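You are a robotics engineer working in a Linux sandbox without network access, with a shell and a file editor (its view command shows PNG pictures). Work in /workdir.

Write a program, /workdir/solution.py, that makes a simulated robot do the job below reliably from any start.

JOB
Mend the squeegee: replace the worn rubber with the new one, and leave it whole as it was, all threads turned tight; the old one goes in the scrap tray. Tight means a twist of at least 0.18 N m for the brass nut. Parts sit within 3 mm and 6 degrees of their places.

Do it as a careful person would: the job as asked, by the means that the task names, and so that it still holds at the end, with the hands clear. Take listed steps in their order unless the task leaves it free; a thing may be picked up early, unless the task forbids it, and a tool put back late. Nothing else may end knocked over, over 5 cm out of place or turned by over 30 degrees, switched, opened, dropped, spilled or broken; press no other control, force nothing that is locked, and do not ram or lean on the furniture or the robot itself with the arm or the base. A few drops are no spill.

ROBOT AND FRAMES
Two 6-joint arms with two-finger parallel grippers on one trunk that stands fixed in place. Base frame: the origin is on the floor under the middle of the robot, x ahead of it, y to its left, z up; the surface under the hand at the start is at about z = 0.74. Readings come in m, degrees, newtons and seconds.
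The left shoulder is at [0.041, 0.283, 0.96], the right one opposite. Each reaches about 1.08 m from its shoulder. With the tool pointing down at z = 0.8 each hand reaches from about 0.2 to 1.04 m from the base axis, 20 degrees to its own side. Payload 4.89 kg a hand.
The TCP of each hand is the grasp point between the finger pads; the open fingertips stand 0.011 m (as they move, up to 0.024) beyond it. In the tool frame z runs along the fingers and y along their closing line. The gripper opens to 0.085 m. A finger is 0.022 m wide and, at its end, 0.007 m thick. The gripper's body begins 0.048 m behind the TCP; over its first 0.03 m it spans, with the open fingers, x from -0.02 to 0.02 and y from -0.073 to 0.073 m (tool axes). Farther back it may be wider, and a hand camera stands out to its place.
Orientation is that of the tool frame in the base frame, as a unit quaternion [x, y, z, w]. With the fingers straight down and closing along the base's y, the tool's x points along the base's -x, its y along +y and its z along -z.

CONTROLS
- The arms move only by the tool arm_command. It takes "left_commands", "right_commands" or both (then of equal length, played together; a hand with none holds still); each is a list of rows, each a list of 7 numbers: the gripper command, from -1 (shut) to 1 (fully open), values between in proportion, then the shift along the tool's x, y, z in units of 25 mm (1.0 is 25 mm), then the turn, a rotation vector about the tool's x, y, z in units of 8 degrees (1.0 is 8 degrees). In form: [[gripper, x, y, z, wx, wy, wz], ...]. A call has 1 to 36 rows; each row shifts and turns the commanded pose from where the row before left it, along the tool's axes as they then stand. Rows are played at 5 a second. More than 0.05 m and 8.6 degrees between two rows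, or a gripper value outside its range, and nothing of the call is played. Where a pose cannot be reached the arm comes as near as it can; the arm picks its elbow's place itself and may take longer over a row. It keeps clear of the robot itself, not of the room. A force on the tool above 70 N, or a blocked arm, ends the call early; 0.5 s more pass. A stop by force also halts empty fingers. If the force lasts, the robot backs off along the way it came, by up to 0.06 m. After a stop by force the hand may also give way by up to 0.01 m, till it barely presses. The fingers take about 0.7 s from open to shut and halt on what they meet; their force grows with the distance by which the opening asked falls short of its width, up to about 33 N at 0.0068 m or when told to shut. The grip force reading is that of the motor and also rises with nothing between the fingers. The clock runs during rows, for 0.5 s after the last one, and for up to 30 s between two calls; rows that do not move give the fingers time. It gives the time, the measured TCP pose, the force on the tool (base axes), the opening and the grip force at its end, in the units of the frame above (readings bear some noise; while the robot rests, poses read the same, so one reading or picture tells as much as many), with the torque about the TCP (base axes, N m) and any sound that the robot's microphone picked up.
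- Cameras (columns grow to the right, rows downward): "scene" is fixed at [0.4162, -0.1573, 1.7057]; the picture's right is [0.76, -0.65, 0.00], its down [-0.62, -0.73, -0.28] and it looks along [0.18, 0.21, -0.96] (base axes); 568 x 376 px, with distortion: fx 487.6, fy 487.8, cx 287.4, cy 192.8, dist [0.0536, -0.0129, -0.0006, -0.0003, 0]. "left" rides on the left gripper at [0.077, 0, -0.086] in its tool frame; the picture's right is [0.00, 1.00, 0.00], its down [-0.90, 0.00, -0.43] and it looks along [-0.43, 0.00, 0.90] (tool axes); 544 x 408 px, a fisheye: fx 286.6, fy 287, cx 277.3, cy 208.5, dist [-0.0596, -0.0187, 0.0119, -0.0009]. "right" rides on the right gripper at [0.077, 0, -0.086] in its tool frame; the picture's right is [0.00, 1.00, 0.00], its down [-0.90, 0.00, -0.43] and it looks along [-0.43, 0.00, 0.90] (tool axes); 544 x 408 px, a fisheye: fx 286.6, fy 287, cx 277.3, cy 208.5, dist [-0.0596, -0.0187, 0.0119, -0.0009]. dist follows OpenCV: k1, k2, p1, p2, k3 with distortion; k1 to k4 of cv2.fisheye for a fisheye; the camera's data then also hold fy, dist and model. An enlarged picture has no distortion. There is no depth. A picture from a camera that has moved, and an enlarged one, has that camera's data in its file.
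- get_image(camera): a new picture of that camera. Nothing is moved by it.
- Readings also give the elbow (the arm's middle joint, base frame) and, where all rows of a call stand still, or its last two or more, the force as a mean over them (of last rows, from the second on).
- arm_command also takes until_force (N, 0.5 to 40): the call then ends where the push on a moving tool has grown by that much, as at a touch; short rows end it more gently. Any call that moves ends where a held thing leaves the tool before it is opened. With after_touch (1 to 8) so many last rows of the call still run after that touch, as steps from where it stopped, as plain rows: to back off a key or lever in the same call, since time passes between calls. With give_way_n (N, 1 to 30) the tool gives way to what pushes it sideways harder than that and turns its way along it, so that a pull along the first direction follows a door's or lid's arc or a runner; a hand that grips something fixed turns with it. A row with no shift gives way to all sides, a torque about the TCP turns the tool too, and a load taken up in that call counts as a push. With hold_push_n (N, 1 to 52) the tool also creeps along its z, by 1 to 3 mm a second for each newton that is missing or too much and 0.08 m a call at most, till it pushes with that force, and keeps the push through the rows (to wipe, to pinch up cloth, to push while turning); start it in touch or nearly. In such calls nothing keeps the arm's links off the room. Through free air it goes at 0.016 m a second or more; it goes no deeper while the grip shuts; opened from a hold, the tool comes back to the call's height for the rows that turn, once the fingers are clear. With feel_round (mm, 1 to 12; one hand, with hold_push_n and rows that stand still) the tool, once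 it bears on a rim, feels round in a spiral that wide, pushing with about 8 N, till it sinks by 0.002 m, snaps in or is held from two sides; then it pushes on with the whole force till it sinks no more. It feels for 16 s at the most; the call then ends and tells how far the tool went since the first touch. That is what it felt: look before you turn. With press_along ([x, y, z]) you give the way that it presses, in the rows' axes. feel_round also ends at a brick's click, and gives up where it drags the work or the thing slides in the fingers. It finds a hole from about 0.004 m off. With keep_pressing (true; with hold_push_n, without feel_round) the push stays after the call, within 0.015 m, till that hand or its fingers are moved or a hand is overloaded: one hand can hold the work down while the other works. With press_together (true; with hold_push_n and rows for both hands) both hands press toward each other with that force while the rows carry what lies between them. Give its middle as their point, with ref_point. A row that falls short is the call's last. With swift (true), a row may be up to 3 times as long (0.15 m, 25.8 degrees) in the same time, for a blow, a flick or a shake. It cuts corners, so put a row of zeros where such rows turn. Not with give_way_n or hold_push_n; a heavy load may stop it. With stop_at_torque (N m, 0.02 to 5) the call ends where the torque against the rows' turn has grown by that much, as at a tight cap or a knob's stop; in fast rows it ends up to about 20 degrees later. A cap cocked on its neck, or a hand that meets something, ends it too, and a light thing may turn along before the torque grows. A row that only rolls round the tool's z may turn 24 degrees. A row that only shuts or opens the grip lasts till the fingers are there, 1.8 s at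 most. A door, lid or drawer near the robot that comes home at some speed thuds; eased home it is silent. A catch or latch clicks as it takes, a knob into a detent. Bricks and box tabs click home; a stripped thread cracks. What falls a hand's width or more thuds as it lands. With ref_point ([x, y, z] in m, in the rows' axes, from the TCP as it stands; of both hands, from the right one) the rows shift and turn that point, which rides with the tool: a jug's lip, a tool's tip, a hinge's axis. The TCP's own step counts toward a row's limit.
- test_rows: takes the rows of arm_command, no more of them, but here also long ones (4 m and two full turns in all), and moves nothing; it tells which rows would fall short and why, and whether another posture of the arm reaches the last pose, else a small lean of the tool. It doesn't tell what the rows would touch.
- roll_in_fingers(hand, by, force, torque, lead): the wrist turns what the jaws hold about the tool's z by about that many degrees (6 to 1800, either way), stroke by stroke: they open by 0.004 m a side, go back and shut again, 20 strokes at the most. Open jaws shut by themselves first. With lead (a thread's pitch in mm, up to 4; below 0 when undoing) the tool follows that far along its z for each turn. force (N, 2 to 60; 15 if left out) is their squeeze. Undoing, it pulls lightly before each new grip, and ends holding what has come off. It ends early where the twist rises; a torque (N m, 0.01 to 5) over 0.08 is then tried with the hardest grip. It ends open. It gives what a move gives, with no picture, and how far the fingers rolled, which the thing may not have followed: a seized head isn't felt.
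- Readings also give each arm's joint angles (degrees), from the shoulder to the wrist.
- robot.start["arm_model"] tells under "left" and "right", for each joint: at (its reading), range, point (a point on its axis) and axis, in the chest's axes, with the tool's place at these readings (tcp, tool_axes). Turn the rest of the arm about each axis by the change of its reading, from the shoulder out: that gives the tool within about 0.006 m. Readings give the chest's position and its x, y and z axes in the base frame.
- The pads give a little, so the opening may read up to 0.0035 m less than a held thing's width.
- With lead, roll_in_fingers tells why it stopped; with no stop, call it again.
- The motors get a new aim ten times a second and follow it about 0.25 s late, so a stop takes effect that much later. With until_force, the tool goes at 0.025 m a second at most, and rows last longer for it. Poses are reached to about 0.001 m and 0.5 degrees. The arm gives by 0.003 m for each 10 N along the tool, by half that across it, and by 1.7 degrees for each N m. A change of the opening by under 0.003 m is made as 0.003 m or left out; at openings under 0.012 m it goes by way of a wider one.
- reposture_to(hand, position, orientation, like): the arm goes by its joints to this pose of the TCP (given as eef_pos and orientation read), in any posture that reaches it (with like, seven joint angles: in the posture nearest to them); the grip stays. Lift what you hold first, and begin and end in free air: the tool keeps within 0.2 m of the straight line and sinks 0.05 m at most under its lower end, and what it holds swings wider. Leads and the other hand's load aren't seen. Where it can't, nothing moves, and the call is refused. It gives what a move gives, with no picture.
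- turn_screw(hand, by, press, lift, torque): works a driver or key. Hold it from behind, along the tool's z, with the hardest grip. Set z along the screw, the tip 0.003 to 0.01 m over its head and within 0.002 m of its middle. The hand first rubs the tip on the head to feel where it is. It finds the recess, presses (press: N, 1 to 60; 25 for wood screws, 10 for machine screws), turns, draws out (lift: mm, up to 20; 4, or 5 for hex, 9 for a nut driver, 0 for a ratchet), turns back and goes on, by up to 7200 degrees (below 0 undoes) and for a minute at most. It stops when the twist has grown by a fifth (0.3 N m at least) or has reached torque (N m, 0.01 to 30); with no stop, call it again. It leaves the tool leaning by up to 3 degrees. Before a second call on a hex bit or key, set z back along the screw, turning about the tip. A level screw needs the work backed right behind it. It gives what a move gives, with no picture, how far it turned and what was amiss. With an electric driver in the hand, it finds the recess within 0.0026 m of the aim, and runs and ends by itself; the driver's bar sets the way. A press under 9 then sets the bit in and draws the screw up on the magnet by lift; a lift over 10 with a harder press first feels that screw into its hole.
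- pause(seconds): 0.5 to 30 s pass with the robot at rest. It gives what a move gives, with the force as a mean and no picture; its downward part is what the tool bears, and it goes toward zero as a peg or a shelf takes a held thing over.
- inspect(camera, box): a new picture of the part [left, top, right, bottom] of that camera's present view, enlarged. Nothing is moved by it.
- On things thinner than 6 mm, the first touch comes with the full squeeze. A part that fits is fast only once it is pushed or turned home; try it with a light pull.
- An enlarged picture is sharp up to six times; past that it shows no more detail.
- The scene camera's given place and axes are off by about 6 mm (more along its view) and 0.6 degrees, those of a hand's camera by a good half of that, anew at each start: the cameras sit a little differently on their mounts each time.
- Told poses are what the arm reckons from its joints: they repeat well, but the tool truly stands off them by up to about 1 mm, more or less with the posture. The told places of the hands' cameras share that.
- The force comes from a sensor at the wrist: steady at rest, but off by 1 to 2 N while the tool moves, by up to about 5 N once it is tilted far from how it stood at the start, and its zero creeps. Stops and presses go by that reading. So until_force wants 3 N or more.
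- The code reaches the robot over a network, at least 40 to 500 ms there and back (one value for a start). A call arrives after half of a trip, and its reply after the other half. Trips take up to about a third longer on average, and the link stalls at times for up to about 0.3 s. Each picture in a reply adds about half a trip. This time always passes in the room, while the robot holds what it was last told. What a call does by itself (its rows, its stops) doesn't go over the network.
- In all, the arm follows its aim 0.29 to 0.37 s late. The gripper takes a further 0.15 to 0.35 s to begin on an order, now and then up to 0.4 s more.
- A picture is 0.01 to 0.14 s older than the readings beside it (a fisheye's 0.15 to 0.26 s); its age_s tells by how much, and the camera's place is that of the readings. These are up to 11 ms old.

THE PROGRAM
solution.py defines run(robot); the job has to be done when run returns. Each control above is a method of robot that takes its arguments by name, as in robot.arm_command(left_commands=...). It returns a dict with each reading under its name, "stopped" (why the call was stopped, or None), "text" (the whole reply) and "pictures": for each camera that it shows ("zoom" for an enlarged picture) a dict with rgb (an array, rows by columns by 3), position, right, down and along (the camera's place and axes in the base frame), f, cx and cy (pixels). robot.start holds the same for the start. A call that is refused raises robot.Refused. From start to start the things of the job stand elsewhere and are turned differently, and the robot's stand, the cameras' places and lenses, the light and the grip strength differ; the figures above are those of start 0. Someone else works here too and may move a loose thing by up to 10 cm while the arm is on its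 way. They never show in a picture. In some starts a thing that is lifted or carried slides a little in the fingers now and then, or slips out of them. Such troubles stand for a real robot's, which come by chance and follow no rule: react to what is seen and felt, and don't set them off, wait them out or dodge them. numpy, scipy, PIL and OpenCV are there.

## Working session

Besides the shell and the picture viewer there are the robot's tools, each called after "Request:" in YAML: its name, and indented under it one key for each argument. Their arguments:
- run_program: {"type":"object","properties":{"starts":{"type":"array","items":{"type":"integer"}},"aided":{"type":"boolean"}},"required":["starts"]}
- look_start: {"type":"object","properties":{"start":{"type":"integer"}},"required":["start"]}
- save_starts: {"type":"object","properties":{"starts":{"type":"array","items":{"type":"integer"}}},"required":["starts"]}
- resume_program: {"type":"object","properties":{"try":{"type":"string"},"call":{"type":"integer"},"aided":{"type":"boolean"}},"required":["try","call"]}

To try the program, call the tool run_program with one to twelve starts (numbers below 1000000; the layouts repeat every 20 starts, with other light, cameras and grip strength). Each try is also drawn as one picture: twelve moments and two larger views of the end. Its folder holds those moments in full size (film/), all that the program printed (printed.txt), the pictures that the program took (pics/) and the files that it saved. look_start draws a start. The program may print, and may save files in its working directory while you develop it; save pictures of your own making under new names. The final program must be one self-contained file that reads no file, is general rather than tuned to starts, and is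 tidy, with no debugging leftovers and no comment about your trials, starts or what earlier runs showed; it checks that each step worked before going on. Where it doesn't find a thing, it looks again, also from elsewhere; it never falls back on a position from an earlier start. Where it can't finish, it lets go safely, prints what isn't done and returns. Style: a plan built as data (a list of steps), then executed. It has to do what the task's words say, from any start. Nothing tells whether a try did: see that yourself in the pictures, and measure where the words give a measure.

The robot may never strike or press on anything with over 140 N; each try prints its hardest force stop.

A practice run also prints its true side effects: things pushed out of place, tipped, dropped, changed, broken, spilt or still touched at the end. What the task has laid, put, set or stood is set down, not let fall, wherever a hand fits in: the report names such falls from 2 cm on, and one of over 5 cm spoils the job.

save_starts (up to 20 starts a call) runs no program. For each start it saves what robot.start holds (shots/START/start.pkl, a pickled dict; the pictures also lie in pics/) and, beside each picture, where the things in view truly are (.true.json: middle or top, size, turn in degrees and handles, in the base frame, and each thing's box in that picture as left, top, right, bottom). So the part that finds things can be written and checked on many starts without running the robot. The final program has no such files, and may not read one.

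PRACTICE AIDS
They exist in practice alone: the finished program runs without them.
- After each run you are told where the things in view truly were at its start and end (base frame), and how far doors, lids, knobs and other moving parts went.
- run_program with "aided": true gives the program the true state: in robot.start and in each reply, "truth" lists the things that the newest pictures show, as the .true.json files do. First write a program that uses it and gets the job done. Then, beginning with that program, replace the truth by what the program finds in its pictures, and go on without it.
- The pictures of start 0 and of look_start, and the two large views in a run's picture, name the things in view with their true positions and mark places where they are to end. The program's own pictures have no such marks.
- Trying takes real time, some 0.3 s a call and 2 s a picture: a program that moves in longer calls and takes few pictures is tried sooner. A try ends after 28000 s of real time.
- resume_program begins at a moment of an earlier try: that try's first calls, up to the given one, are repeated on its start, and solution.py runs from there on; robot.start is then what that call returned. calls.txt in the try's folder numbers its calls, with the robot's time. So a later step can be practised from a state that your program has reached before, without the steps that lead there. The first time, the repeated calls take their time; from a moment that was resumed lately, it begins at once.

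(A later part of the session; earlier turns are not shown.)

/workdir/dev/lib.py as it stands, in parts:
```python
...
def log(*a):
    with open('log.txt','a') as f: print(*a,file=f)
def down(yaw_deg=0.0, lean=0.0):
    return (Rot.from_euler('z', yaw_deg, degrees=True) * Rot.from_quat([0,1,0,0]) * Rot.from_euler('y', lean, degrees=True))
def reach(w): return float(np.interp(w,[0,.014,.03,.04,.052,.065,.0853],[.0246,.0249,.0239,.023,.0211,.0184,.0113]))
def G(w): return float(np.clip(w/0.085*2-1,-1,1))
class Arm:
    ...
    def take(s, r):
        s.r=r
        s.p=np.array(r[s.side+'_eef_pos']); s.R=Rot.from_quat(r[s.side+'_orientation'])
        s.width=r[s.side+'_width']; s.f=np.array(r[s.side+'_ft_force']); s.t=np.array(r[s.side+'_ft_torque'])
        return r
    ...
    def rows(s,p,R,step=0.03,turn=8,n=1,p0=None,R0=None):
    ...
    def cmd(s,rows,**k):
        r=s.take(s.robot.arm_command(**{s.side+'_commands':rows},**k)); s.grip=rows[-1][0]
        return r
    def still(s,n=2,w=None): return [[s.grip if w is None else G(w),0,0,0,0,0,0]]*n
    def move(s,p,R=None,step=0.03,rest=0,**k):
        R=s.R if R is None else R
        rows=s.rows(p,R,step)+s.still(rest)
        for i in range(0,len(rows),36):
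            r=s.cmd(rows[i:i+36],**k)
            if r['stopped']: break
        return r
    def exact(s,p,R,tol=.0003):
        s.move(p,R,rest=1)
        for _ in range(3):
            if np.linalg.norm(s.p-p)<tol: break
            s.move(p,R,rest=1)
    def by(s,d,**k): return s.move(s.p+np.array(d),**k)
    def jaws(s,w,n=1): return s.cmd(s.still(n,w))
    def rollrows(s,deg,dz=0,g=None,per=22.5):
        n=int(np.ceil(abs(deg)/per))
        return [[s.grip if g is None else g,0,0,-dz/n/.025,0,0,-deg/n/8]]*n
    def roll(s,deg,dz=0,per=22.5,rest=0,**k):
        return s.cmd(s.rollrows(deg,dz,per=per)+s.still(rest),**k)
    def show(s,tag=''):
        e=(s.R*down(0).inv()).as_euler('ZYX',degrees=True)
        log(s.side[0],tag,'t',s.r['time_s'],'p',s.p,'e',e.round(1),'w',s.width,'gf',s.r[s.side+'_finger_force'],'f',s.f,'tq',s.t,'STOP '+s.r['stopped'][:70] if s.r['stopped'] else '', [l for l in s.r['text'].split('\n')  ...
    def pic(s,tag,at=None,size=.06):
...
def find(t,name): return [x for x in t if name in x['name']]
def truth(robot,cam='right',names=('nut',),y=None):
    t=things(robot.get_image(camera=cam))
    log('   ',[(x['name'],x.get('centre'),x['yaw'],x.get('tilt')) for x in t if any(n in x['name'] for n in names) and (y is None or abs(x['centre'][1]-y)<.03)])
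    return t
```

Request:
run_program:
  starts: [0,2,14]
  aided: true

```text
start 0: the program ran to its end; ended at 241 s after 139 calls; force stops 0; side effects: none; picture: runs/007_start0/film.png
truly, at the start (base frame, m): new rubber middle [0.631, -0.255, 0.764], turned 0.0 degrees; clamp bar middle [0.629, -0.04, 0.774], turned -90.0 degrees; brass nut middle [0.629, 0.035, 0.789], turned -90.0 degrees; brass nut middle [0.629, -0.04, 0.789], turned -90.0 degrees; brass nut middle [0.629, -0.115, 0.789], turned -90.0 degrees; worn rubber middle [0.639, -0.04, 0.764], turned -90.0 degrees; scrap top [0.631, 0.2, 0.756], turned -90.0 degrees; scrap tray middle [0.631, 0.2, 0.766], turned -90.0 degrees; squeegee handle middle [0.605, -0.04, 0.77], turned -90.0 degrees; number two stencil middle [0.396, 0.35, 0.748], turned -94.0 degrees; mending board middle [0.631, -0.04, 0.752], turned -90.0 degrees; letter a stencil middle [0.636, 0.49, 0.748], turned -178.0 degrees
truly, at the end (base frame, m): new rubber middle [0.631, -0.255, 0.764], turned 0.0 degrees; clamp bar middle [0.629, -0.04, 0.774], turned -90.0 degrees; brass nut middle [0.629, 0.035, 0.789], turned -90.0 degrees; brass nut middle [0.629, -0.04, 0.789], turned -90.0 degrees; brass nut middle [0.521, -0.115, 0.762], turned 68.0 degrees; worn rubber middle [0.639, -0.04, 0.764], turned -90.0 degrees; scrap top [0.631, 0.2, 0.756], turned -90.0 degrees; squeegee handle middle [0.605, -0.04, 0.77], turned -90.0 degrees; mending board middle [0.631, -0.04, 0.752], turned -90.0 degrees; scrap tray middle [0.631, 0.2, 0.766], turned -90.0 degrees; squeegee leaflet middle [0.899, 0.012, 0.873], turned -89.0 degrees; number two stencil middle [0.396, 0.35, 0.748], turned -94.0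 degrees; letter a stencil middle [0.636, 0.49, 0.748], turned -178.0 degrees

start 2: the program ran to its end; ended at 286 s after 139 calls; force stops 0; side effects: none; picture: runs/007_start2/film.png
truly, at the start (base frame, m): new rubber middle [0.731, -0.105, 0.764], turned 0.0 degrees; clamp bar middle [0.729, 0.11, 0.774], turned -90.0 degrees; brass nut middle [0.729, 0.185, 0.789], turned -90.0 degrees; brass nut middle [0.729, 0.11, 0.789], turned -90.0 degrees; brass nut middle [0.729, 0.035, 0.789], turned -90.0 degrees; worn rubber middle [0.739, 0.11, 0.764], turned -90.0 degrees; scrap top [0.731, 0.35, 0.756], turned -90.0 degrees; scrap tray middle [0.731, 0.35, 0.766], turned -90.0 degrees; squeegee handle middle [0.705, 0.11, 0.77], turned -90.0 degrees; number two stencil middle [0.496, 0.5, 0.748], turned -94.0 degrees; mending board middle [0.731, 0.11, 0.752], turned -90.0 degrees; squeegee leaflet middle [0.992, 0.179, 0.873], turned -90.0 degrees; letter a stencil middle [0.736, 0.64, 0.748], turned -178.0 degrees
truly, at the end (base frame, m): new rubber middle [0.731, -0.105, 0.764], turned 0.0 degrees; clamp bar middle [0.729, 0.111, 0.774], turned -90.0 degrees; brass nut middle [0.729, 0.186, 0.789], turned -90.0 degrees; brass nut middle [0.622, 0.111, 0.762], turned 69.0 degrees; brass nut middle [0.621, 0.035, 0.762], turned 68.0 degrees; worn rubber middle [0.739, 0.111, 0.764], turned -90.0 degrees; scrap top [0.731, 0.35, 0.756], turned -90.0 degrees; squeegee handle middle [0.705, 0.111, 0.77], turned -90.0 degrees; mending board middle [0.731, 0.11, 0.752], turned -90.0 degrees; scrap tray middle [0.731, 0.35, 0.766], turned -90.0 degrees; squeegee leaflet middle [0.992, 0.179, 0.873], turned -90.0 degrees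; red t-shirt middle [0.56, -0.587, 0.766], its own corners (two of the hem, then the upper outer ends) [[0.552, -0.605, 0.741], [0.611, -0.571, 0.741], [0.647, -0.549, 0.745], [0.487, -0.653, 0.741]], the middle of its top edge [0.675, -0.587, 0.741], 24% lying open

start 14: the program ran to its end; ended at 332 s after 135 calls; force stops 0; side effects: none; picture: runs/007_start14/film.png
truly, at the start (base frame, m): new rubber middle [0.631, -0.305, 0.764], turned 0.0 degrees; clamp bar middle [0.629, -0.09, 0.774], turned -90.0 degrees; brass nut middle [0.629, -0.015, 0.789], turned -90.0 degrees; brass nut middle [0.629, -0.09, 0.789], turned -90.0 degrees; brass nut middle [0.629, -0.165, 0.789], turned -90.0 degrees; worn rubber middle [0.639, -0.09, 0.764], turned -90.0 degrees; scrap top [0.631, 0.15, 0.756], turned -90.0 degrees; scrap tray middle [0.631, 0.15, 0.766], turned -90.0 degrees; squeegee handle middle [0.605, -0.09, 0.77], turned -90.0 degrees; mending board middle [0.631, -0.09, 0.752], turned -90.0 degrees; letter a stencil middle [0.636, 0.44, 0.748], turned -178.0 degrees; number two stencil middle [0.396, 0.3, 0.748], turned -94.0 degrees; squeegee leaflet middle [0.892, -0.078, 0.873], turned -92.0 degrees
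truly, at the end (base frame, m): new rubber middle [0.631, -0.305, 0.764], turned 0.0 degrees; clamp bar middle [0.63, -0.09, 0.774], turned -90.0 degrees; brass nut middle [0.522, -0.015, 0.762], turned 68.0 degrees; brass nut middle [0.521, -0.09, 0.762], turned 69.0 degrees; brass nut middle [0.522, -0.164, 0.762], turned 69.0 degrees; worn rubber middle [0.64, -0.09, 0.764], turned -90.0 degrees; scrap top [0.631, 0.15, 0.756], turned -90.0 degrees; squeegee handle middle [0.606, -0.09, 0.77], turned -90.0 degrees; mending board middle [0.631, -0.09, 0.752], turned -90.0 degrees; squeegee leaflet middle [0.892, -0.078, 0.873], turned -92.0 degrees; scrap tray middle [0.631, 0.15, 0.766], turned -90.0 degrees; number two stencil middle [0.396, 0.3, 0.748], turned -94.0 degrees; letter a stencil middle [0.636, 0.44, 0.748], turned -178.0 degrees
```

```bash
cd /workdir; for d in $(ls -d runs/* | tail -3); do echo $d; stat -c '%y' $d/film.png; grep -v "stroke\|cal" $d/log.txt | cut -c1-170;  grep stroke $d/log.txt | head -3; done
```

```text
runs/007_start0
1970-01-01 00:00:00.000000000 +0000
r at t 59.3 p [ 0.6287 -0.115   0.8064] e [-89.8   0.1   0.1] w 0.0439 gf 0.1 f [-0.6 -0.2 -0.2] tq [ 0.05 -0.1  -0.01]  
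r pull t 134.5 p [ 0.629  -0.1146  0.8158] e [89.8  0.1 -0.2] w 0.013 gf 33.4 f [-0.3  0.1 -0.8] tq [ 0.02 -0.07 -0.01]  
r up t 135.8 p [ 0.6286 -0.1157  0.8347] e [90.3 -0.2  0.1] w 0.013 gf 32.6 f [-0.4 -0.1 -0.4] tq [ 0.03 -0.09 -0.01]  
r over t 139.6 p [ 0.5213 -0.1148  0.7858] e [90.2  0.1 -0.1] w 0.013 gf 32.5 f [0.  0.3 0.2] tq [-0.01 -0.03  0.  ]  
r set t 142.2 p [ 0.5215 -0.1147  0.7799] e [90.1  0.2  0. ] w 0.013 gf 32.8 f [-0.2  0.1  0.4] tq [ 0.01 -0.05  0.01] STOP stopped in row 9 (right hand): the force on th
r at t 158.6 p [ 0.5853 -0.0631  0.8392] e [-162.4    0.5    1. ] w 0.0439 gf 0.2 f [-0.3  0.1 -0.1] tq [ 0.   -0.07 -0.01]  
r pull t 175.2 p [ 0.5839 -0.0506  0.8395] e [-160.6    0.5    2.8] w 0.0 gf 20.1 f [-0.4 -0.3 -0.7] tq [ 0.04 -0.08  0.  ]  
r up t 179.0 p [ 0.6291 -0.0393  0.8347] e [90.2  0.3  0.2] w 0.0 gf 20.2 f [-0.4 -0.2  0. ] tq [ 0.04 -0.09  0.  ]  
r over t 182.8 p [ 0.5213 -0.0399  0.7862] e [89.7 -0.4  0.4] w 0.0 gf 20.3 f [0.4 0.4 0. ] tq [-0.03  0.03  0.  ]  
r set t 186.4 p [ 0.5212 -0.0398  0.7765] e [90.2 -0.2 -0. ] w 0.0 gf 20.0 f [ 0.3 -0.2  0.5] tq [0.05 0.02 0.  ] STOP stopped in row 13 (right hand): the force on the to
r at t 202.9 p [0.5876 0.0141 0.8387] e [-156.     0.5    1.3] w 0.0439 gf 0.0 f [-0.3  0.1 -0.2] tq [ 0.01 -0.05  0.01]  
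r pull t 218.7 p [0.5869 0.0251 0.8399] e [-154.5    0.1    2.6] w 0.0 gf 25.9 f [-0.1 -0.3  0. ] tq [ 0.07 -0.04 -0.01]  
r up t 222.8 p [0.6291 0.0343 0.8347] e [89.8 -0.1 -0.1] w 0.0 gf 26.1 f [-0.3  0.1  0. ] tq [ 0.02 -0.07 -0.01]  
r over t 226.5 p [0.5204 0.035  0.786 ] e [89.8 -0.  -0.2] w 0.0 gf 26.3 f [-0.6 -0.3 -0.1] tq [ 0.05 -0.11 -0.01]  
r set t 229.9 p [0.5209 0.0353 0.7764] e [89.8 -0.  -0.2] w 0.0 gf 26.0 f [-0.3  0.2  0.6] tq [ 0.01 -0.09  0.  ] STOP stopped in row 13 (right hand): the force on the to
r stroke t 65.2 p [ 0.6293 -0.115   0.807 ] e [-90.2  -0.1  -0.1] w 0.0439 gf 0.1 f [-0.3 -0.3  0.5] tq [ 0.06 -0.06 -0.01]  
r stroke t 71.1 p [ 0.6286 -0.1147  0.808 ] e [-90.2   0.2  -0. ] w 0.0439 gf 0.1 f [-0.3  0.  -0.4] tq [ 0.   -0.05 -0.01]  
r stroke t 77.0 p [ 0.629  -0.1156  0.8088] e [-90.2  -0.4   0.1] w 0.0439 gf 0.1 f [-0.2 -0.1 -0.1] tq [ 0.01 -0.03 -0.01]  
runs/007_start14
1970-01-01 00:00:00.000000000 +0000
r at t 51.7 p [ 0.6294 -0.165   0.8066] e [-90.   -0.1   0.2] w 0.0439 gf 0.2 f [-0.1  0.4  0.6] tq [-0.05 -0.01  0.01]  
r pull t 124.8 p [ 0.6291 -0.1649  0.8154] e [90.  -0.1 -0.1] w 0.0127 gf 41.3 f [ 0.1  0.1 -0.1] tq [ 0.02  0.02 -0.01]  
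r up t 126.0 p [ 0.6289 -0.165   0.835 ] e [90.   0.2  0.2] w 0.0127 gf 40.6 f [ 0.2 -0.4 -0.5] tq [0.09 0.03 0.  ]  
r over t 128.9 p [ 0.5203 -0.1647  0.7859] e [90.   0.1  0.1] w 0.0127 gf 41.0 f [ 0.3 -0.1 -0.1] tq [ 0.04  0.04 -0.02]  
r set t 131.2 p [ 0.5214 -0.1642  0.7797] e [90.   0.1  0.1] w 0.0127 gf 40.9 f [ 0.2 -0.1  0.3] tq [0.03 0.01 0.  ] STOP stopped in row 9 (right hand): the force on the 
r at t 143.9 p [ 0.6289 -0.0899  0.8066] e [-89.8  -0.1  -0.1] w 0.0439 gf 0.0 f [ 0.1 -0.2  0.2] tq [0.05 0.02 0.02]  
r pull t 218.2 p [ 0.6291 -0.0903  0.8154] e [90.   0.2  0. ] w 0.0133 gf 40.8 f [ 0.2 -0.2 -0.1] tq [0.04 0.02 0.  ]  
r up t 219.3 p [ 0.6292 -0.0902  0.8348] e [89.8  0.2 -0. ] w 0.0133 gf 40.6 f [ 0.3  0.  -0.5] tq [0.02 0.03 0.01]  
r over t 222.2 p [ 0.5222 -0.0901  0.7865] e [90.   0.2  0. ] w 0.0133 gf 41.5 f [0.  0.3 0.4] tq [-0.04  0.    0.03]  
r set t 224.9 p [ 0.5209 -0.0895  0.7789] e [90.   0.2  0. ] w 0.0133 gf 41.1 f [0.1 0.3 0.5] tq [-0.02  0.    0.  ] STOP stopped in row 10 (right hand): the force on the
r at t 242.2 p [ 0.6284 -0.0155  0.8069] e [-90.   -0.2   0.1] w 0.0439 gf 0.1 f [-0.1  0.1  0. ] tq [ 0.01 -0.02  0.  ]  
r pull t 316.3 p [ 0.6294 -0.0148  0.8157] e [89.7  0.   0.2] w 0.0127 gf 40.4 f [-0.1 -0.2 -0.2] tq [ 0.02 -0.01  0.  ]  
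r up t 317.5 p [ 0.6283 -0.0149  0.835 ] e [90.2 -0.2 -0.2] w 0.0127 gf 40.8 f [ 0.3 -0.1 -0.3] tq [ 0.01  0.03 -0.02]  
r over t 320.4 p [ 0.5211 -0.0149  0.7863] e [90.2  0.2  0.1] w 0.0127 gf 41.1 f [0.4 0.1 0.2] tq [0.01 0.06 0.01]  
r set t 322.8 p [ 0.5214 -0.0148  0.7813] e [89.8 -0.2 -0.1] w 0.0127 gf 41.3 f [-0.1  0.   0.4] tq [ 0.01 -0.04 -0.02] STOP stopped in row 9 (right hand): the force on t
r stroke t 57.5 p [ 0.6287 -0.1651  0.8068] e [-90.1   0.1  -0.2] w 0.0439 gf 0.1 f [ 0.4 -0.2 -0.5] tq [0.05 0.07 0.  ]  
r stroke t 63.2 p [ 0.6291 -0.1652  0.8082] e [-90.1   0.1  -0.2] w 0.0439 gf 0.0 f [ 0.3  0.  -0.1] tq [0.01 0.05 0.01]  
r stroke t 68.8 p [ 0.6285 -0.1644  0.8077] e [-90.   -0.3   0. ] w 0.0439 gf 0.1 f [ 0.1 -0.6  0.2] tq [ 0.1   0.   -0.01]  
runs/007_start2
1970-01-01 00:00:00.000000000 +0000
l at t 55.9 p [0.7298 0.0356 0.8061] e [-89.7   0.1   0.2] w 0.044 gf 0.0 f [-0.3 -0.3 -0.1] tq [ 0.02 -0.03  0.  ]  
l pull t 131.2 p [0.7286 0.0353 0.8151] e [90.  -0.1  0.2] w 0.0127 gf 29.9 f [-0.5 -0.9 -0.1] tq [ 0.13 -0.06  0.  ]  
l up t 132.4 p [0.7293 0.0352 0.8354] e [90.  -0.1  0.2] w 0.0127 gf 29.9 f [-0.2 -0.1 -0.5] tq [ 0.02 -0.02  0.  ]  
l over t 135.8 p [0.6199 0.0345 0.786 ] e [90.   0.1 -0.2] w 0.0127 gf 29.9 f [-0.1  0.1  0. ] tq [-0.03 -0.01  0.  ]  
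l set t 138.4 p [0.6207 0.0349 0.7802] e [90.   0.   0.2] w 0.0127 gf 29.7 f [-0.6 -0.7  0. ] tq [ 0.09 -0.07  0.  ] STOP stopped in row 10 (left hand): the force on the 
l at t 156.7 p [0.7291 0.1092 0.8064] e [-90.4   0.1  -0.2] w 0.044 gf 0.1 f [-0.6 -0.1 -0.1] tq [ 0.02 -0.06  0.01]  
l pull t 230.9 p [0.7288 0.1101 0.8157] e [90.2 -0.2  0.1] w 0.0127 gf 29.8 f [-0.2 -0.5 -0.4] tq [ 0.06 -0.04  0.  ]  
l up t 232.1 p [0.7293 0.1099 0.8351] e [90.2 -0.2  0.1] w 0.0127 gf 30.0 f [-0.6 -0.8 -0.9] tq [ 0.1  -0.08  0.  ]  
l over t 235.4 p [0.6208 0.1093 0.7856] e [90.2  0.4  0.1] w 0.0127 gf 29.8 f [-0.2 -0.4  0.3] tq [ 0.04 -0.02  0.01]  
l set t 237.8 p [0.6214 0.1102 0.78  ] e [90.2  0.4  0.2] w 0.0127 gf 30.6 f [-0.7 -0.8  0.9] tq [ 0.09 -0.1   0.01] STOP stopped in row 9 (left hand): the force on the t
l at t 252.1 p [0.6686 0.1481 0.8393] e [163.3   0.    0.8] w 0.044 gf 0.0 f [-0.6  0.  -0.4] tq [-0.01 -0.09  0.01]  
l pull t 266.6 p [0.6737 0.1602 0.841 ] e [164.8   0.3   2.4] w 0.0 gf 24.6 f [-0.6 -0.2 -0.5] tq [ 0.02 -0.07  0.01]  
l up t 269.6 p [0.729  0.185  0.8347] e [90.   0.3  0.2] w 0.0 gf 23.9 f [-0.9 -0.7 -0.6] tq [ 0.09 -0.12  0.01]  
l over t 272.9 p [0.6214 0.1854 0.7859] e [90.2 -0.2  0.1] w 0.0 gf 24.1 f [-0.6 -0.6  0.2] tq [ 0.08 -0.08  0.01]  
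l set t 276.1 p [0.6215 0.1853 0.7757] e [90.2 -0.1  0.1] w 0.0 gf 24.1 f [ 0.  -0.6  0.7] tq [0.08 0.04 0.02] STOP stopped in row 12 (left hand): the force on the tool c
l stroke t 61.9 p [0.7287 0.0343 0.8071] e [-90.2   0.1  -0.1] w 0.044 gf 0.2 f [-0.3  0.2 -0.1] tq [-0.04 -0.03  0.  ]  
l stroke t 67.7 p [0.7291 0.0353 0.808 ] e [-90.1  -0.   -0.3] w 0.044 gf 0.0 f [-0.6 -0.4 -0.3] tq [ 0.05 -0.08  0.01]  
l stroke t 73.4 p [0.7294 0.0347 0.8078] e [-90.   -0.2   0.1] w 0.044 gf 0.1 f [-0.6 -0.8 -0.3] tq [ 0.11 -0.08 -0.01]  
```

```bash
cd /workdir; tail -3 runs/007_start14/calls.txt; cat >> dev/lib.py <<'EOF'
def both(L,R,pl,pr,Rl=None,Rr=None,step=.01,rest=0,**k):
    Rl=Rl or L.R; Rr=Rr or R.R
    n=max(len(L.rows(pl,Rl,step)),len(R.rows(pr,Rr,step)))
    r=L.robot.arm_command(left_commands=L.rows(pl,Rl,step,n=n)+L.still(rest),right_commands=R.rows(pr,Rr,step,n=n)+R.still(rest),**k)
    L.take(r);R.take(r); return r
def both_by(L,R,dl,dr,**k): return both(L,R,L.p+dl,R.p+dr,**k)
EOF
cat > dev/e1.py <<'EOF'
def run(robot):
    L=Arm(robot,'left');R=Arm(robot,'right')
    t=R.pic('a'); c=np.array(find(t,'clamp bar')[0]['centre']); c[2]=0
    Rr=down(90,-4);Rl=down(-90,-4)
    def tcp(Rm,corner): return np.array(corner)-Rm.apply([-.011,0,reach(.02)])
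    R.grip=L.grip=G(.02)
    R.move(tcp(Rr,c+[.004,-.114,.83]),Rr); R.show()
    L.move(tcp(Rl,c+[.004,.114,.87]),Rl); L.show()
    for a,Rm,s in((R,Rr,-1),(L,Rl,1)):
        a.exact(tcp(Rm,c+[.004,s*.114,.773]),Rm); a.show('above')
        a.by([0,0,-.015],step=.001,until_force=3); a.show('wall'); log(a.p+Rm.apply([-.011,0,reach(.02)]))
        a.by([0,0,.0008],rest=2); a.show('up')
    both_by(L,R,[0,-.004,0],[0,.004,0],step=.002,rest=3); L.show('in'); R.show('in')
    for i in range(3):
        both_by(L,R,[0,-.0007,0],[0,.0007,0],step=.002,rest=3); L.show('in'); R.show('in')
    R.pic('squeezeR',c+[0,-.11,.77],.08); L.pic('squeezeL',c+[0,.11,.77],.08)
    for i in range(4):
        both_by(L,R,[0,0,.009],[0,0,.009],step=.003,rest=3); L.show('lift'); R.show('lift'); truth(robot,names=('bar','worn','handle'))
    R.pic('liftedR')
    both_by(L,R,[.07,0,0],[.07,0,0],step=.01,rest=2); L.show('fw'); R.show('fw')
    both_by(L,R,[0,0,-.036],[0,0,-.036],step=.008,rest=2); L.show('dn'); R.show('dn')
    both_by(L,R,[0,0,-.012],[0,0,-.012],step=.001,until_force=3); L.show('set'); R.show('set'); truth(robot,names=('bar','worn','handle'))
    both_by(L,R,[0,.008,0],[0,-.008,0],step=.002); L.show('out'); R.show('out')
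    both_by(L,R,[0,.0,.08],[0,0,.08],step=.02); truth(robot,names=('bar','worn','handle'))
    L.move([.5,.4,1.0],down(0))
    R.grip=1; R.move(c+[0,0,.96],down(0),rest=2); R.pic('survey3')
    R.move(c+[0,0,.85],down(0),rest=2); R.pic('bare',c+[0,0,.788],.05)
    R.move(c+[0,0,.86],down(90),rest=2); R.pic('bare90',c+[0,0,.788],.05)
    R.move(c+[0.07,0,.85],down(90),rest=2); R.pic('stack90',c+[0.07,0,.771],.05)
EOF
cat dev/lib.py dev/e1.py > solution.py
```

```text
133 331.5 s arm_command
134 331.5 s get_image
135 331.6 s inspect
```

Request:
resume_program:
  try: "007_start14"
  call: 133
  aided: true

```text
start 14: the program ran to its end; ended at 400 s after 51 calls; force stops 0; side effects: none; picture: runs/008_start14/film.png
truly, at the start (base frame, m): new rubber middle [0.631, -0.305, 0.764], turned 0.0 degrees; clamp bar middle [0.629, -0.09, 0.774], turned -90.0 degrees; brass nut middle [0.629, -0.015, 0.789], turned -90.0 degrees; brass nut middle [0.629, -0.09, 0.789], turned -90.0 degrees; brass nut middle [0.629, -0.165, 0.789], turned -90.0 degrees; worn rubber middle [0.639, -0.09, 0.764], turned -90.0 degrees; scrap top [0.631, 0.15, 0.756], turned -90.0 degrees; scrap tray middle [0.631, 0.15, 0.766], turned -90.0 degrees; squeegee handle middle [0.605, -0.09, 0.77], turned -90.0 degrees; mending board middle [0.631, -0.09, 0.752], turned -90.0 degrees; letter a stencil middle [0.636, 0.44, 0.748], turned -178.0 degrees; number two stencil middle [0.396, 0.3, 0.748], turned -94.0 degrees; squeegee leaflet middle [0.892, -0.078, 0.873], turned -92.0 degrees
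truly, at the end (base frame, m): new rubber middle [0.631, -0.305, 0.764], turned 0.0 degrees; clamp bar middle [0.7, -0.09, 0.766], turned -90.0 degrees; brass nut middle [0.522, -0.015, 0.762], turned 68.0 degrees; brass nut middle [0.521, -0.09, 0.762], turned 69.0 degrees; brass nut middle [0.522, -0.164, 0.762], turned 69.0 degrees; worn rubber middle [0.71, -0.09, 0.756], turned -90.0 degrees; scrap top [0.631, 0.15, 0.756], turned -90.0 degrees; mending board middle [0.631, -0.09, 0.752], turned -90.0 degrees; squeegee handle middle [0.606, -0.09, 0.77], turned -90.0 degrees; squeegee leaflet middle [0.892, -0.078, 0.873], turned -92.0 degrees; scrap tray middle [0.631, 0.15, 0.766], turned -90.0 degrees; letter a stencil middle [0.636, 0.44, 0.748], turned -178.0 degrees; number two stencil middle [0.396, 0.3, 0.748], turned -94.0 degrees
```

```bash
cd /workdir; d=$(ls -d runs/* | tail -1); echo $d; cut -c1-200 $d/log.txt; tail -1 $d/calls.txt
```

```text
runs/008_start14
r  t 334.7 p [ 0.6338 -0.2176  0.8528] e [89.6 -4.4  0. ] w 0.02 gf 0.1 f [0.2 0.5 0.1] tq [-0.06  0.04  0.01]  
l  t 338.1 p [0.6342 0.0363 0.8945] e [-89.9  -4.2  -0.2] w 0.02 gf 0.0 f [-0.5  0.2 -0.6] tq [-0.03 -0.08  0.02]  
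r above t 342.8 p [ 0.6338 -0.2168  0.797 ] e [90.1 -4.5 -0.1] w 0.02 gf 0.0 f [0.1 0.1 0.3] tq [-0.01  0.    0.  ]  
r wall t 346.0 p [ 0.6337 -0.2167  0.7875] e [90.1 -4.5 -0.1] w 0.02 gf 0.1 f [0.  0.1 0.8] tq [0.04 0.02 0.01] STOP stopped in row 13 (right hand): the force on the tool changed by as mu 
[ 0.6337 -0.204   0.7638]
r up t 347.3 p [ 0.6338 -0.2168  0.7888] e [90.1 -4.5 -0.1] w 0.02 gf 0.0 f [-0.2  0.1  0.4] tq [-0.02 -0.02  0.  ]  
l above t 352.5 p [0.6345 0.0359 0.7969] e [-90.   -3.9   0.2] w 0.02 gf 0.2 f [-0.4  0.5  0. ] tq [-0.07 -0.06  0.03]  
l wall t 355.8 p [0.6344 0.0367 0.7875] e [-90.   -3.9   0. ] w 0.02 gf 0.0 f [-0.3 -0.1  0.5] tq [ 0.01 -0.03  0.04] STOP stopped in row 14 (left hand): the force on the tool changed by as muc 
[0.6344 0.024  0.7638]
l up t 357.1 p [0.6344 0.0366 0.7884] e [-90.   -3.9   0.2] w 0.02 gf 0.0 f [-0.5  0.3 -0.3] tq [-0.03 -0.08  0.04]  
l in t 359.1 p [0.6346 0.0325 0.7885] e [-90.   -3.9   0.2] w 0.02 gf 0.1 f [-0.4  0.7  0. ] tq [-0.1  -0.07  0.03]  
r in t 359.1 p [ 0.6339 -0.2135  0.7888] e [90.1 -4.5 -0.1] w 0.02 gf 0.1 f [0.2 0.  0.3] tq [-0.01  0.03  0.  ]  
l in t 360.6 p [0.6346 0.0325 0.7885] e [-90.   -3.9   0.2] w 0.02 gf 0.1 f [-0.2  0.9 -0.2] tq [-0.11 -0.04  0.03]  
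r in t 360.6 p [ 0.6335 -0.2125  0.7889] e [90.1 -4.5 -0.1] w 0.02 gf 0.1 f [ 0.6 -0.8  0. ] tq [-0.01  0.05  0.  ]  
l in t 362.2 p [0.6347 0.0326 0.7884] e [-89.9  -4.1   0.2] w 0.02 gf 0.1 f [0.2 4.9 0.2] tq [-0.04 -0.06  0.02]  
r in t 362.2 p [ 0.6337 -0.2123  0.7889] e [90.1 -4.2 -0.2] w 0.02 gf 0.0 f [-0.3 -4.8  0.4] tq [-0.04  0.09  0.02]  
l in t 363.7 p [0.6347 0.0326 0.7885] e [-89.9  -4.1   0.2] w 0.02 gf 0.6 f [0.7 4.8 0.1] tq [-0.04  0.01  0.02]  
r in t 363.7 p [ 0.6337 -0.2123  0.7889] e [90.1 -4.2 -0.2] w 0.02 gf 0.0 f [-0.3 -4.4  0.5] tq [-0.08  0.07  0.02]  
l lift t 366.3 p [0.6346 0.0323 0.7963] e [-89.9  -3.8   0.2] w 0.02 gf 0.1 f [-0.1  5.4 -1.6] tq [ 0.06 -0.04  0.02]  
r lift t 366.3 p [ 0.6338 -0.2125  0.7967] e [90.1 -4.1 -0.1] w 0.02 gf 0.2 f [ 0.4 -4.8 -1.7] tq [-0.14  0.09  0.03]  
    [('clamp bar', [0.63, -0.09, 0.782], -90.0, 0), ('worn rubber', [0.64, -0.09, 0.772], -90.0, 0), ('squeegee handle', [0.606, -0.09, 0.77], -90.0, 0)]
l lift t 368.6 p [0.6343 0.0328 0.8053] e [-89.9  -3.8   0.2] w 0.02 gf 0.4 f [ 0.5  6.7 -1.7] tq [0.08 0.03 0.02]  
r lift t 368.6 p [ 0.6339 -0.212   0.8053] e [90.1 -4.  -0.1] w 0.02 gf 0.1 f [ 0.2 -5.8 -1.4] tq [-0.18  0.07  0.04]  
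    [('clamp bar', [0.63, -0.09, 0.791], -90.0, 0), ('worn rubber', [0.64, -0.09, 0.781], -90.0, 0), ('squeegee handle', [0.606, -0.09, 0.77], -90.0, 0)]
l lift t 370.8 p [0.6341 0.0331 0.8136] e [-89.9  -3.8   0.1] w 0.02 gf 0.1 f [ 0.1  6.1 -1.8] tq [ 0.1  -0.02  0.04]  
r lift t 370.8 p [ 0.6332 -0.2116  0.8147] e [90.1 -4.  -0.1] w 0.02 gf 0.0 f [ 0.5 -5.9 -1.7] tq [-0.13  0.12  0.03]  
    [('clamp bar', [0.63, -0.089, 0.799], -90.0, 0), ('worn rubber', [0.64, -0.089, 0.79], -90.0, 0), ('squeegee handle', [0.606, -0.09, 0.77], -90.0, 0)]
l lift t 373.1 p [0.6343 0.033  0.8222] e [-89.9  -3.9   0.2] w 0.02 gf 0.6 f [ 0.4  4.9 -1.7] tq [0.05 0.01 0.03]  
r lift t 373.1 p [ 0.6339 -0.2119  0.823 ] e [90.2 -4.1 -0.1] w 0.02 gf 0.3 f [-0.3 -4.5 -1.6] tq [-0.11  0.    0.05]  
    [('clamp bar', [0.63, -0.089, 0.808], -90.0, 0), ('worn rubber', [0.64, -0.089, 0.799], -90.0, 0), ('squeegee handle', [0.606, -0.09, 0.77], -90.0, 0)]
l fw t 375.9 p [0.7048 0.0331 0.8225] e [-89.9  -3.9   0.2] w 0.02 gf 0.5 f [-0.5  5.  -1.6] tq [ 0.05 -0.09  0.02]  
r fw t 375.9 p [ 0.7036 -0.2118  0.8236] e [90.1 -4.1 -0.1] w 0.02 gf 0.0 f [-0.3 -4.2 -1.6] tq [-0.16 -0.06  0.02]  
l dn t 378.1 p [0.705  0.0331 0.7866] e [-89.9  -3.8   0.1] w 0.02 gf 0.4 f [ 0.   6.1 -1.6] tq [ 0.11 -0.05  0.02]  
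r dn t 378.1 p [ 0.7041 -0.2117  0.7878] e [90.1 -4.  -0.1] w 0.02 gf 0.5 f [ 0.7 -5.6 -1.2] tq [-0.15  0.13  0.02]  
l set t 380.6 p [0.7048 0.0326 0.7804] e [-89.9  -3.8   0.2] w 0.02 gf 0.0 f [-1.1  3.2  1. ] tq [ 0.02 -0.04  0.02] STOP stopped in row 10 (right hand): the force on the tool changed by as mu 
r set t 380.6 p [ 0.704 -0.212  0.781] e [90.1 -4.  -0.1] w 0.02 gf 0.0 f [ 0.7 -3.2  0.6] tq [-0.03  0.02  0.02] STOP stopped in row 10 (right hand): the force on the tool changed by as mu 
    [('clamp bar', [0.7, -0.09, 0.766], -90.0, 0), ('worn rubber', [0.71, -0.09, 0.756], -90.0, 0), ('squeegee handle', [0.606, -0.09, 0.77], -90.0, 0)]
l out t 382.5 p [0.705  0.0393 0.7804] e [-89.9  -3.9   0.2] w 0.02 gf 0.1 f [-0.1  0.3  0.1] tq [-0.04 -0.03  0.01]  
r out t 382.5 p [ 0.704  -0.218   0.7809] e [90.1 -4.1 -0.1] w 0.02 gf 0.1 f [0.4 0.3 0.3] tq [-0.03  0.09  0.  ]  
    [('clamp bar', [0.7, -0.09, 0.766], -90.0, 0), ('worn rubber', [0.71, -0.09, 0.756], -90.0, 0), ('squeegee handle', [0.606, -0.09, 0.77], -90.0, 0)]
184 399.4 s inspect
```

```bash
cd /workdir; python3 - <<'EOF'
s=open('dev/e1.py').read()
s=s[:s.index("    R.grip=1; R.move(c+[0,0,.96]")]
s=s.replace("""    for i in range(3):
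        both_by(L,R,[0,-.0007,0],[0,.0007,0],step=.002,rest=3); L.show('in'); R.show('in')
    R.pic('squeezeR',c+[0,-.11,.77],.08); L.pic('squeezeL',c+[0,.11,.77],.08)
    for i in range(4):
        both_by(L,R,[0,0,.009],[0,0,.009],step=.003,rest=3); L.show('lift'); R.show('lift'); truth(robot,names=('bar','worn','handle'))
""","""    for i in range(6):
        both_by(L,R,[0,-.001,0],[0,.001,0],step=.002,rest=3); L.show('in'); R.show('in')
        if L.f[1]-R.f[1]>20: break
    both_by(L,R,[0,0,.036],[0,0,.036],step=.003,rest=3); L.show('lift'); R.show('lift'); truth(robot,names=('bar','worn','handle'))
""")
s+='''
    N=('bar','rubber','handle')
    def press(p,yaw):
        R.grip=-1; R.move([p[0],p[1],.825],down(yaw)); R.move([p[0],p[1],.808],down(yaw)); R.by([0,0,-.02],step=.0015,until_force=6); R.show('press'); R.move([p[0],p[1],.825],down(yaw))
    R.grip=G(.075); R.move(c+[0,-.215,.86],down(0),rest=2); t=R.pic('new_before',c+[0,-.215,.769],.08)
    q=np.array(find(t,'new rubber')[0]['centre']); q[2]=0
    R.exact(q+[0,0,.763+reach(.052)],down(0)); R.jaws(0); R.show('grip'); R.pic('new_grip')
    R.move(q+[0,0,.825],down(0),rest=3); R.show('up'); R.pic('new_held',R.p+[.06,0,-.015],.05)
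    R.exact(c+[.0105,0,.818],down(-90)); R.show('over'); R.pic('new_over'); truth(robot,names=N)
    R.by([0,0,-.03],step=.0015,until_force=5); R.show('on'); truth(robot,names=N)
    R.jaws(.062); R.show('open'); truth(robot,names=N)
    R.move(c+[.01,0,.85],down(-90),rest=2); R.pic('new_on',c+[0,0,.769],.08)
    press(c+[0,-.0375,0],-90); press(c+[0,.0375,0],-90); 
    R.grip=G(.05); R.move(c+[.07,0,.85],down(-90),rest=2); t=R.pic('bar_before',c+[.07,0,.771],.08)
    q=np.array(find(t,'bar')[0]['centre']); q[2]=0
    R.exact(q+[0,0,.765+reach(.03)],down(-90)); R.jaws(0); R.show('grip'); R.pic('bar_grip')
    R.move(q+[0,0,.825],down(-90),rest=3); R.show('up'); R.pic('bar_held')
    R.exact(c+[.0015,0.0005,.822],down(-90)); R.show('over'); R.pic('bar_over'); truth(robot,names=N)
    R.by([0,0,-.03],step=.0015,until_force=5); R.show('on'); truth(robot,names=N)
    R.jaws(.042); R.show('open'); truth(robot,names=N)
    R.move(c+[0,0,.85],down(-90),rest=2); R.pic('bar_on',c+[0,0,.779],.08)
    press(c+[0,-.0375,0],-90); press(c+[0,.0375,0],-90)
    R.grip=G(.075); R.move(c+[.08,0,.85],down(-90),rest=2); t=R.pic('worn_before',c+[.08,0,.761],.08)
    q=np.array(find(t,'worn')[0]['centre']); q[2]=0
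    R.exact(q+[0,0,.7545+reach(.052)],down(-90)); R.jaws(0); R.show('grip')
    R.move(q+[0,0,.835],down(-90),rest=3); R.show('up'); R.pic('worn_held')
    q=np.array(find(robot.start['truth'] if False else t,'tray')[0]['centre']) if find(t,'tray') else c+[.002,.24,0]; q[2]=0
    R.move(q+[0,0,.835],down(0),rest=2); R.pic('worn_over'); R.move(q+[0,0,.786],down(0)); R.by([0,0,-.015],step=.001,until_force=3); R.show('set')
    R.jaws(.062); R.show('open'); R.move(q+[0,0,.9],down(0),rest=2); R.pic('tray_done'); truth(robot,names=N+('tray',))
    for k,(u,start) in enumerate(((0,130),(.075,60))):
        R.grip=G(.034); R.move(c+[-.108,u,.85],down(68),rest=2); t=R.pic(f'nutp{k}',c+[-.108,u,.762])
        q=[np.array(x['centre']) for x in find(t,'nut') if abs(x['centre'][1]-c[1]-u)<.02][0]; q[2]=0
        R.exact(q+[0,0,.7545+reach(.014)],down(68)); R.jaws(0); R.show('grip'); R.pic(f'nutg{k}',R.p-[0,0,.017])
        R.move(q+[0,0,.83],down(68),rest=2); R.pic(f'nuth{k}',R.p-[0,0,.017])
        n=c+[0.0005,u,0]
        R.move(n+[0,0,.83],down(start),rest=2); R.pic(f'nuto{k}',R.p-[0,0,.025],.07)
        R.exact(n+[0.001*k,0,.818],down(start)); R.by([0,0,-.01],step=.0007,until_force=3); R.show('touch'); truth(robot,y=n[1])
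        R.by([0,0,-.0012],rest=3); R.show('press')
        R.roll(-180,-.0005,rest=2); R.show('first'); truth(robot,y=n[1])
        z=R.p[2]
        for i in range(14):
            R.cmd(R.still(1,.044)+R.rollrows(180,0,G(.044))); 
            R.cmd(R.rows(n+[0,0,max(z-.0005*i,.8064)],down(start))+R.still(1,0))
            R.roll(-180,-.0005,stop_at_torque=.1); R.show('turn')
            if R.r['stopped']: break
        truth(robot,y=n[1])
        for j in range(14):
            R.roll(-5,rest=2); R.show('tight')
            if R.t[2]>.3: break
        R.jaws(.044); truth(robot,y=n[1]); R.by([0,0,.04],rest=2); R.pic(f'nutd{k}',n+[0,0,.789])
        if abs(R.yaw-0)>60: R.move(R.p,down(0))
'''
open('dev/e2.py','w').write(s)
EOF
cat dev/lib.py dev/e2.py > solution.py
```

```text
(no output)
```

Request:
resume_program:
  try: "007_start14"
  call: 133
  aided: true

```text
start 14: the program ran to its end; ended at 744 s after 262 calls; force stops 0; side effects: none; picture: runs/009_start14/film.png
truly, at the start (base frame, m): new rubber middle [0.631, -0.305, 0.764], turned 0.0 degrees; clamp bar middle [0.629, -0.09, 0.774], turned -90.0 degrees; brass nut middle [0.629, -0.015, 0.789], turned -90.0 degrees; brass nut middle [0.629, -0.09, 0.789], turned -90.0 degrees; brass nut middle [0.629, -0.165, 0.789], turned -90.0 degrees; worn rubber middle [0.639, -0.09, 0.764], turned -90.0 degrees; scrap top [0.631, 0.15, 0.756], turned -90.0 degrees; scrap tray middle [0.631, 0.15, 0.766], turned -90.0 degrees; squeegee handle middle [0.605, -0.09, 0.77], turned -90.0 degrees; mending board middle [0.631, -0.09, 0.752], turned -90.0 degrees; letter a stencil middle [0.636, 0.44, 0.748], turned -178.0 degrees; number two stencil middle [0.396, 0.3, 0.748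], turned -94.0 degrees; squeegee leaflet middle [0.892, -0.078, 0.873], turned -92.0 degrees
truly, at the end (base frame, m): new rubber middle [0.639, -0.09, 0.764], turned -91.0 degrees; clamp bar middle [0.629, -0.089, 0.774], turned -91.0 degrees; brass nut middle [0.63, -0.015, 0.789], turned -142.0 degrees; brass nut middle [0.629, -0.09, 0.789], turned 104.0 degrees; brass nut middle [0.522, -0.164, 0.762], turned 69.0 degrees; worn rubber middle [0.666, 0.068, 0.772], turned -58.0 degrees; scrap top [0.616, 0.21, 0.756], turned -77.0 degrees; squeegee handle middle [0.605, -0.09, 0.77], turned -91.0 degrees; mending board middle [0.631, -0.09, 0.752], turned -90.0 degrees; scrap tray middle [0.616, 0.21, 0.766], turned -77.0 degrees; squeegee leaflet middle [0.892, -0.078, 0.873], turned -92.0 degrees; letter a stencil middle [0.636, 0.44, 0.748], turned -178.0 degrees; number two stencil middle [0.396, 0.3, 0.748], turned -94.0 degrees
```

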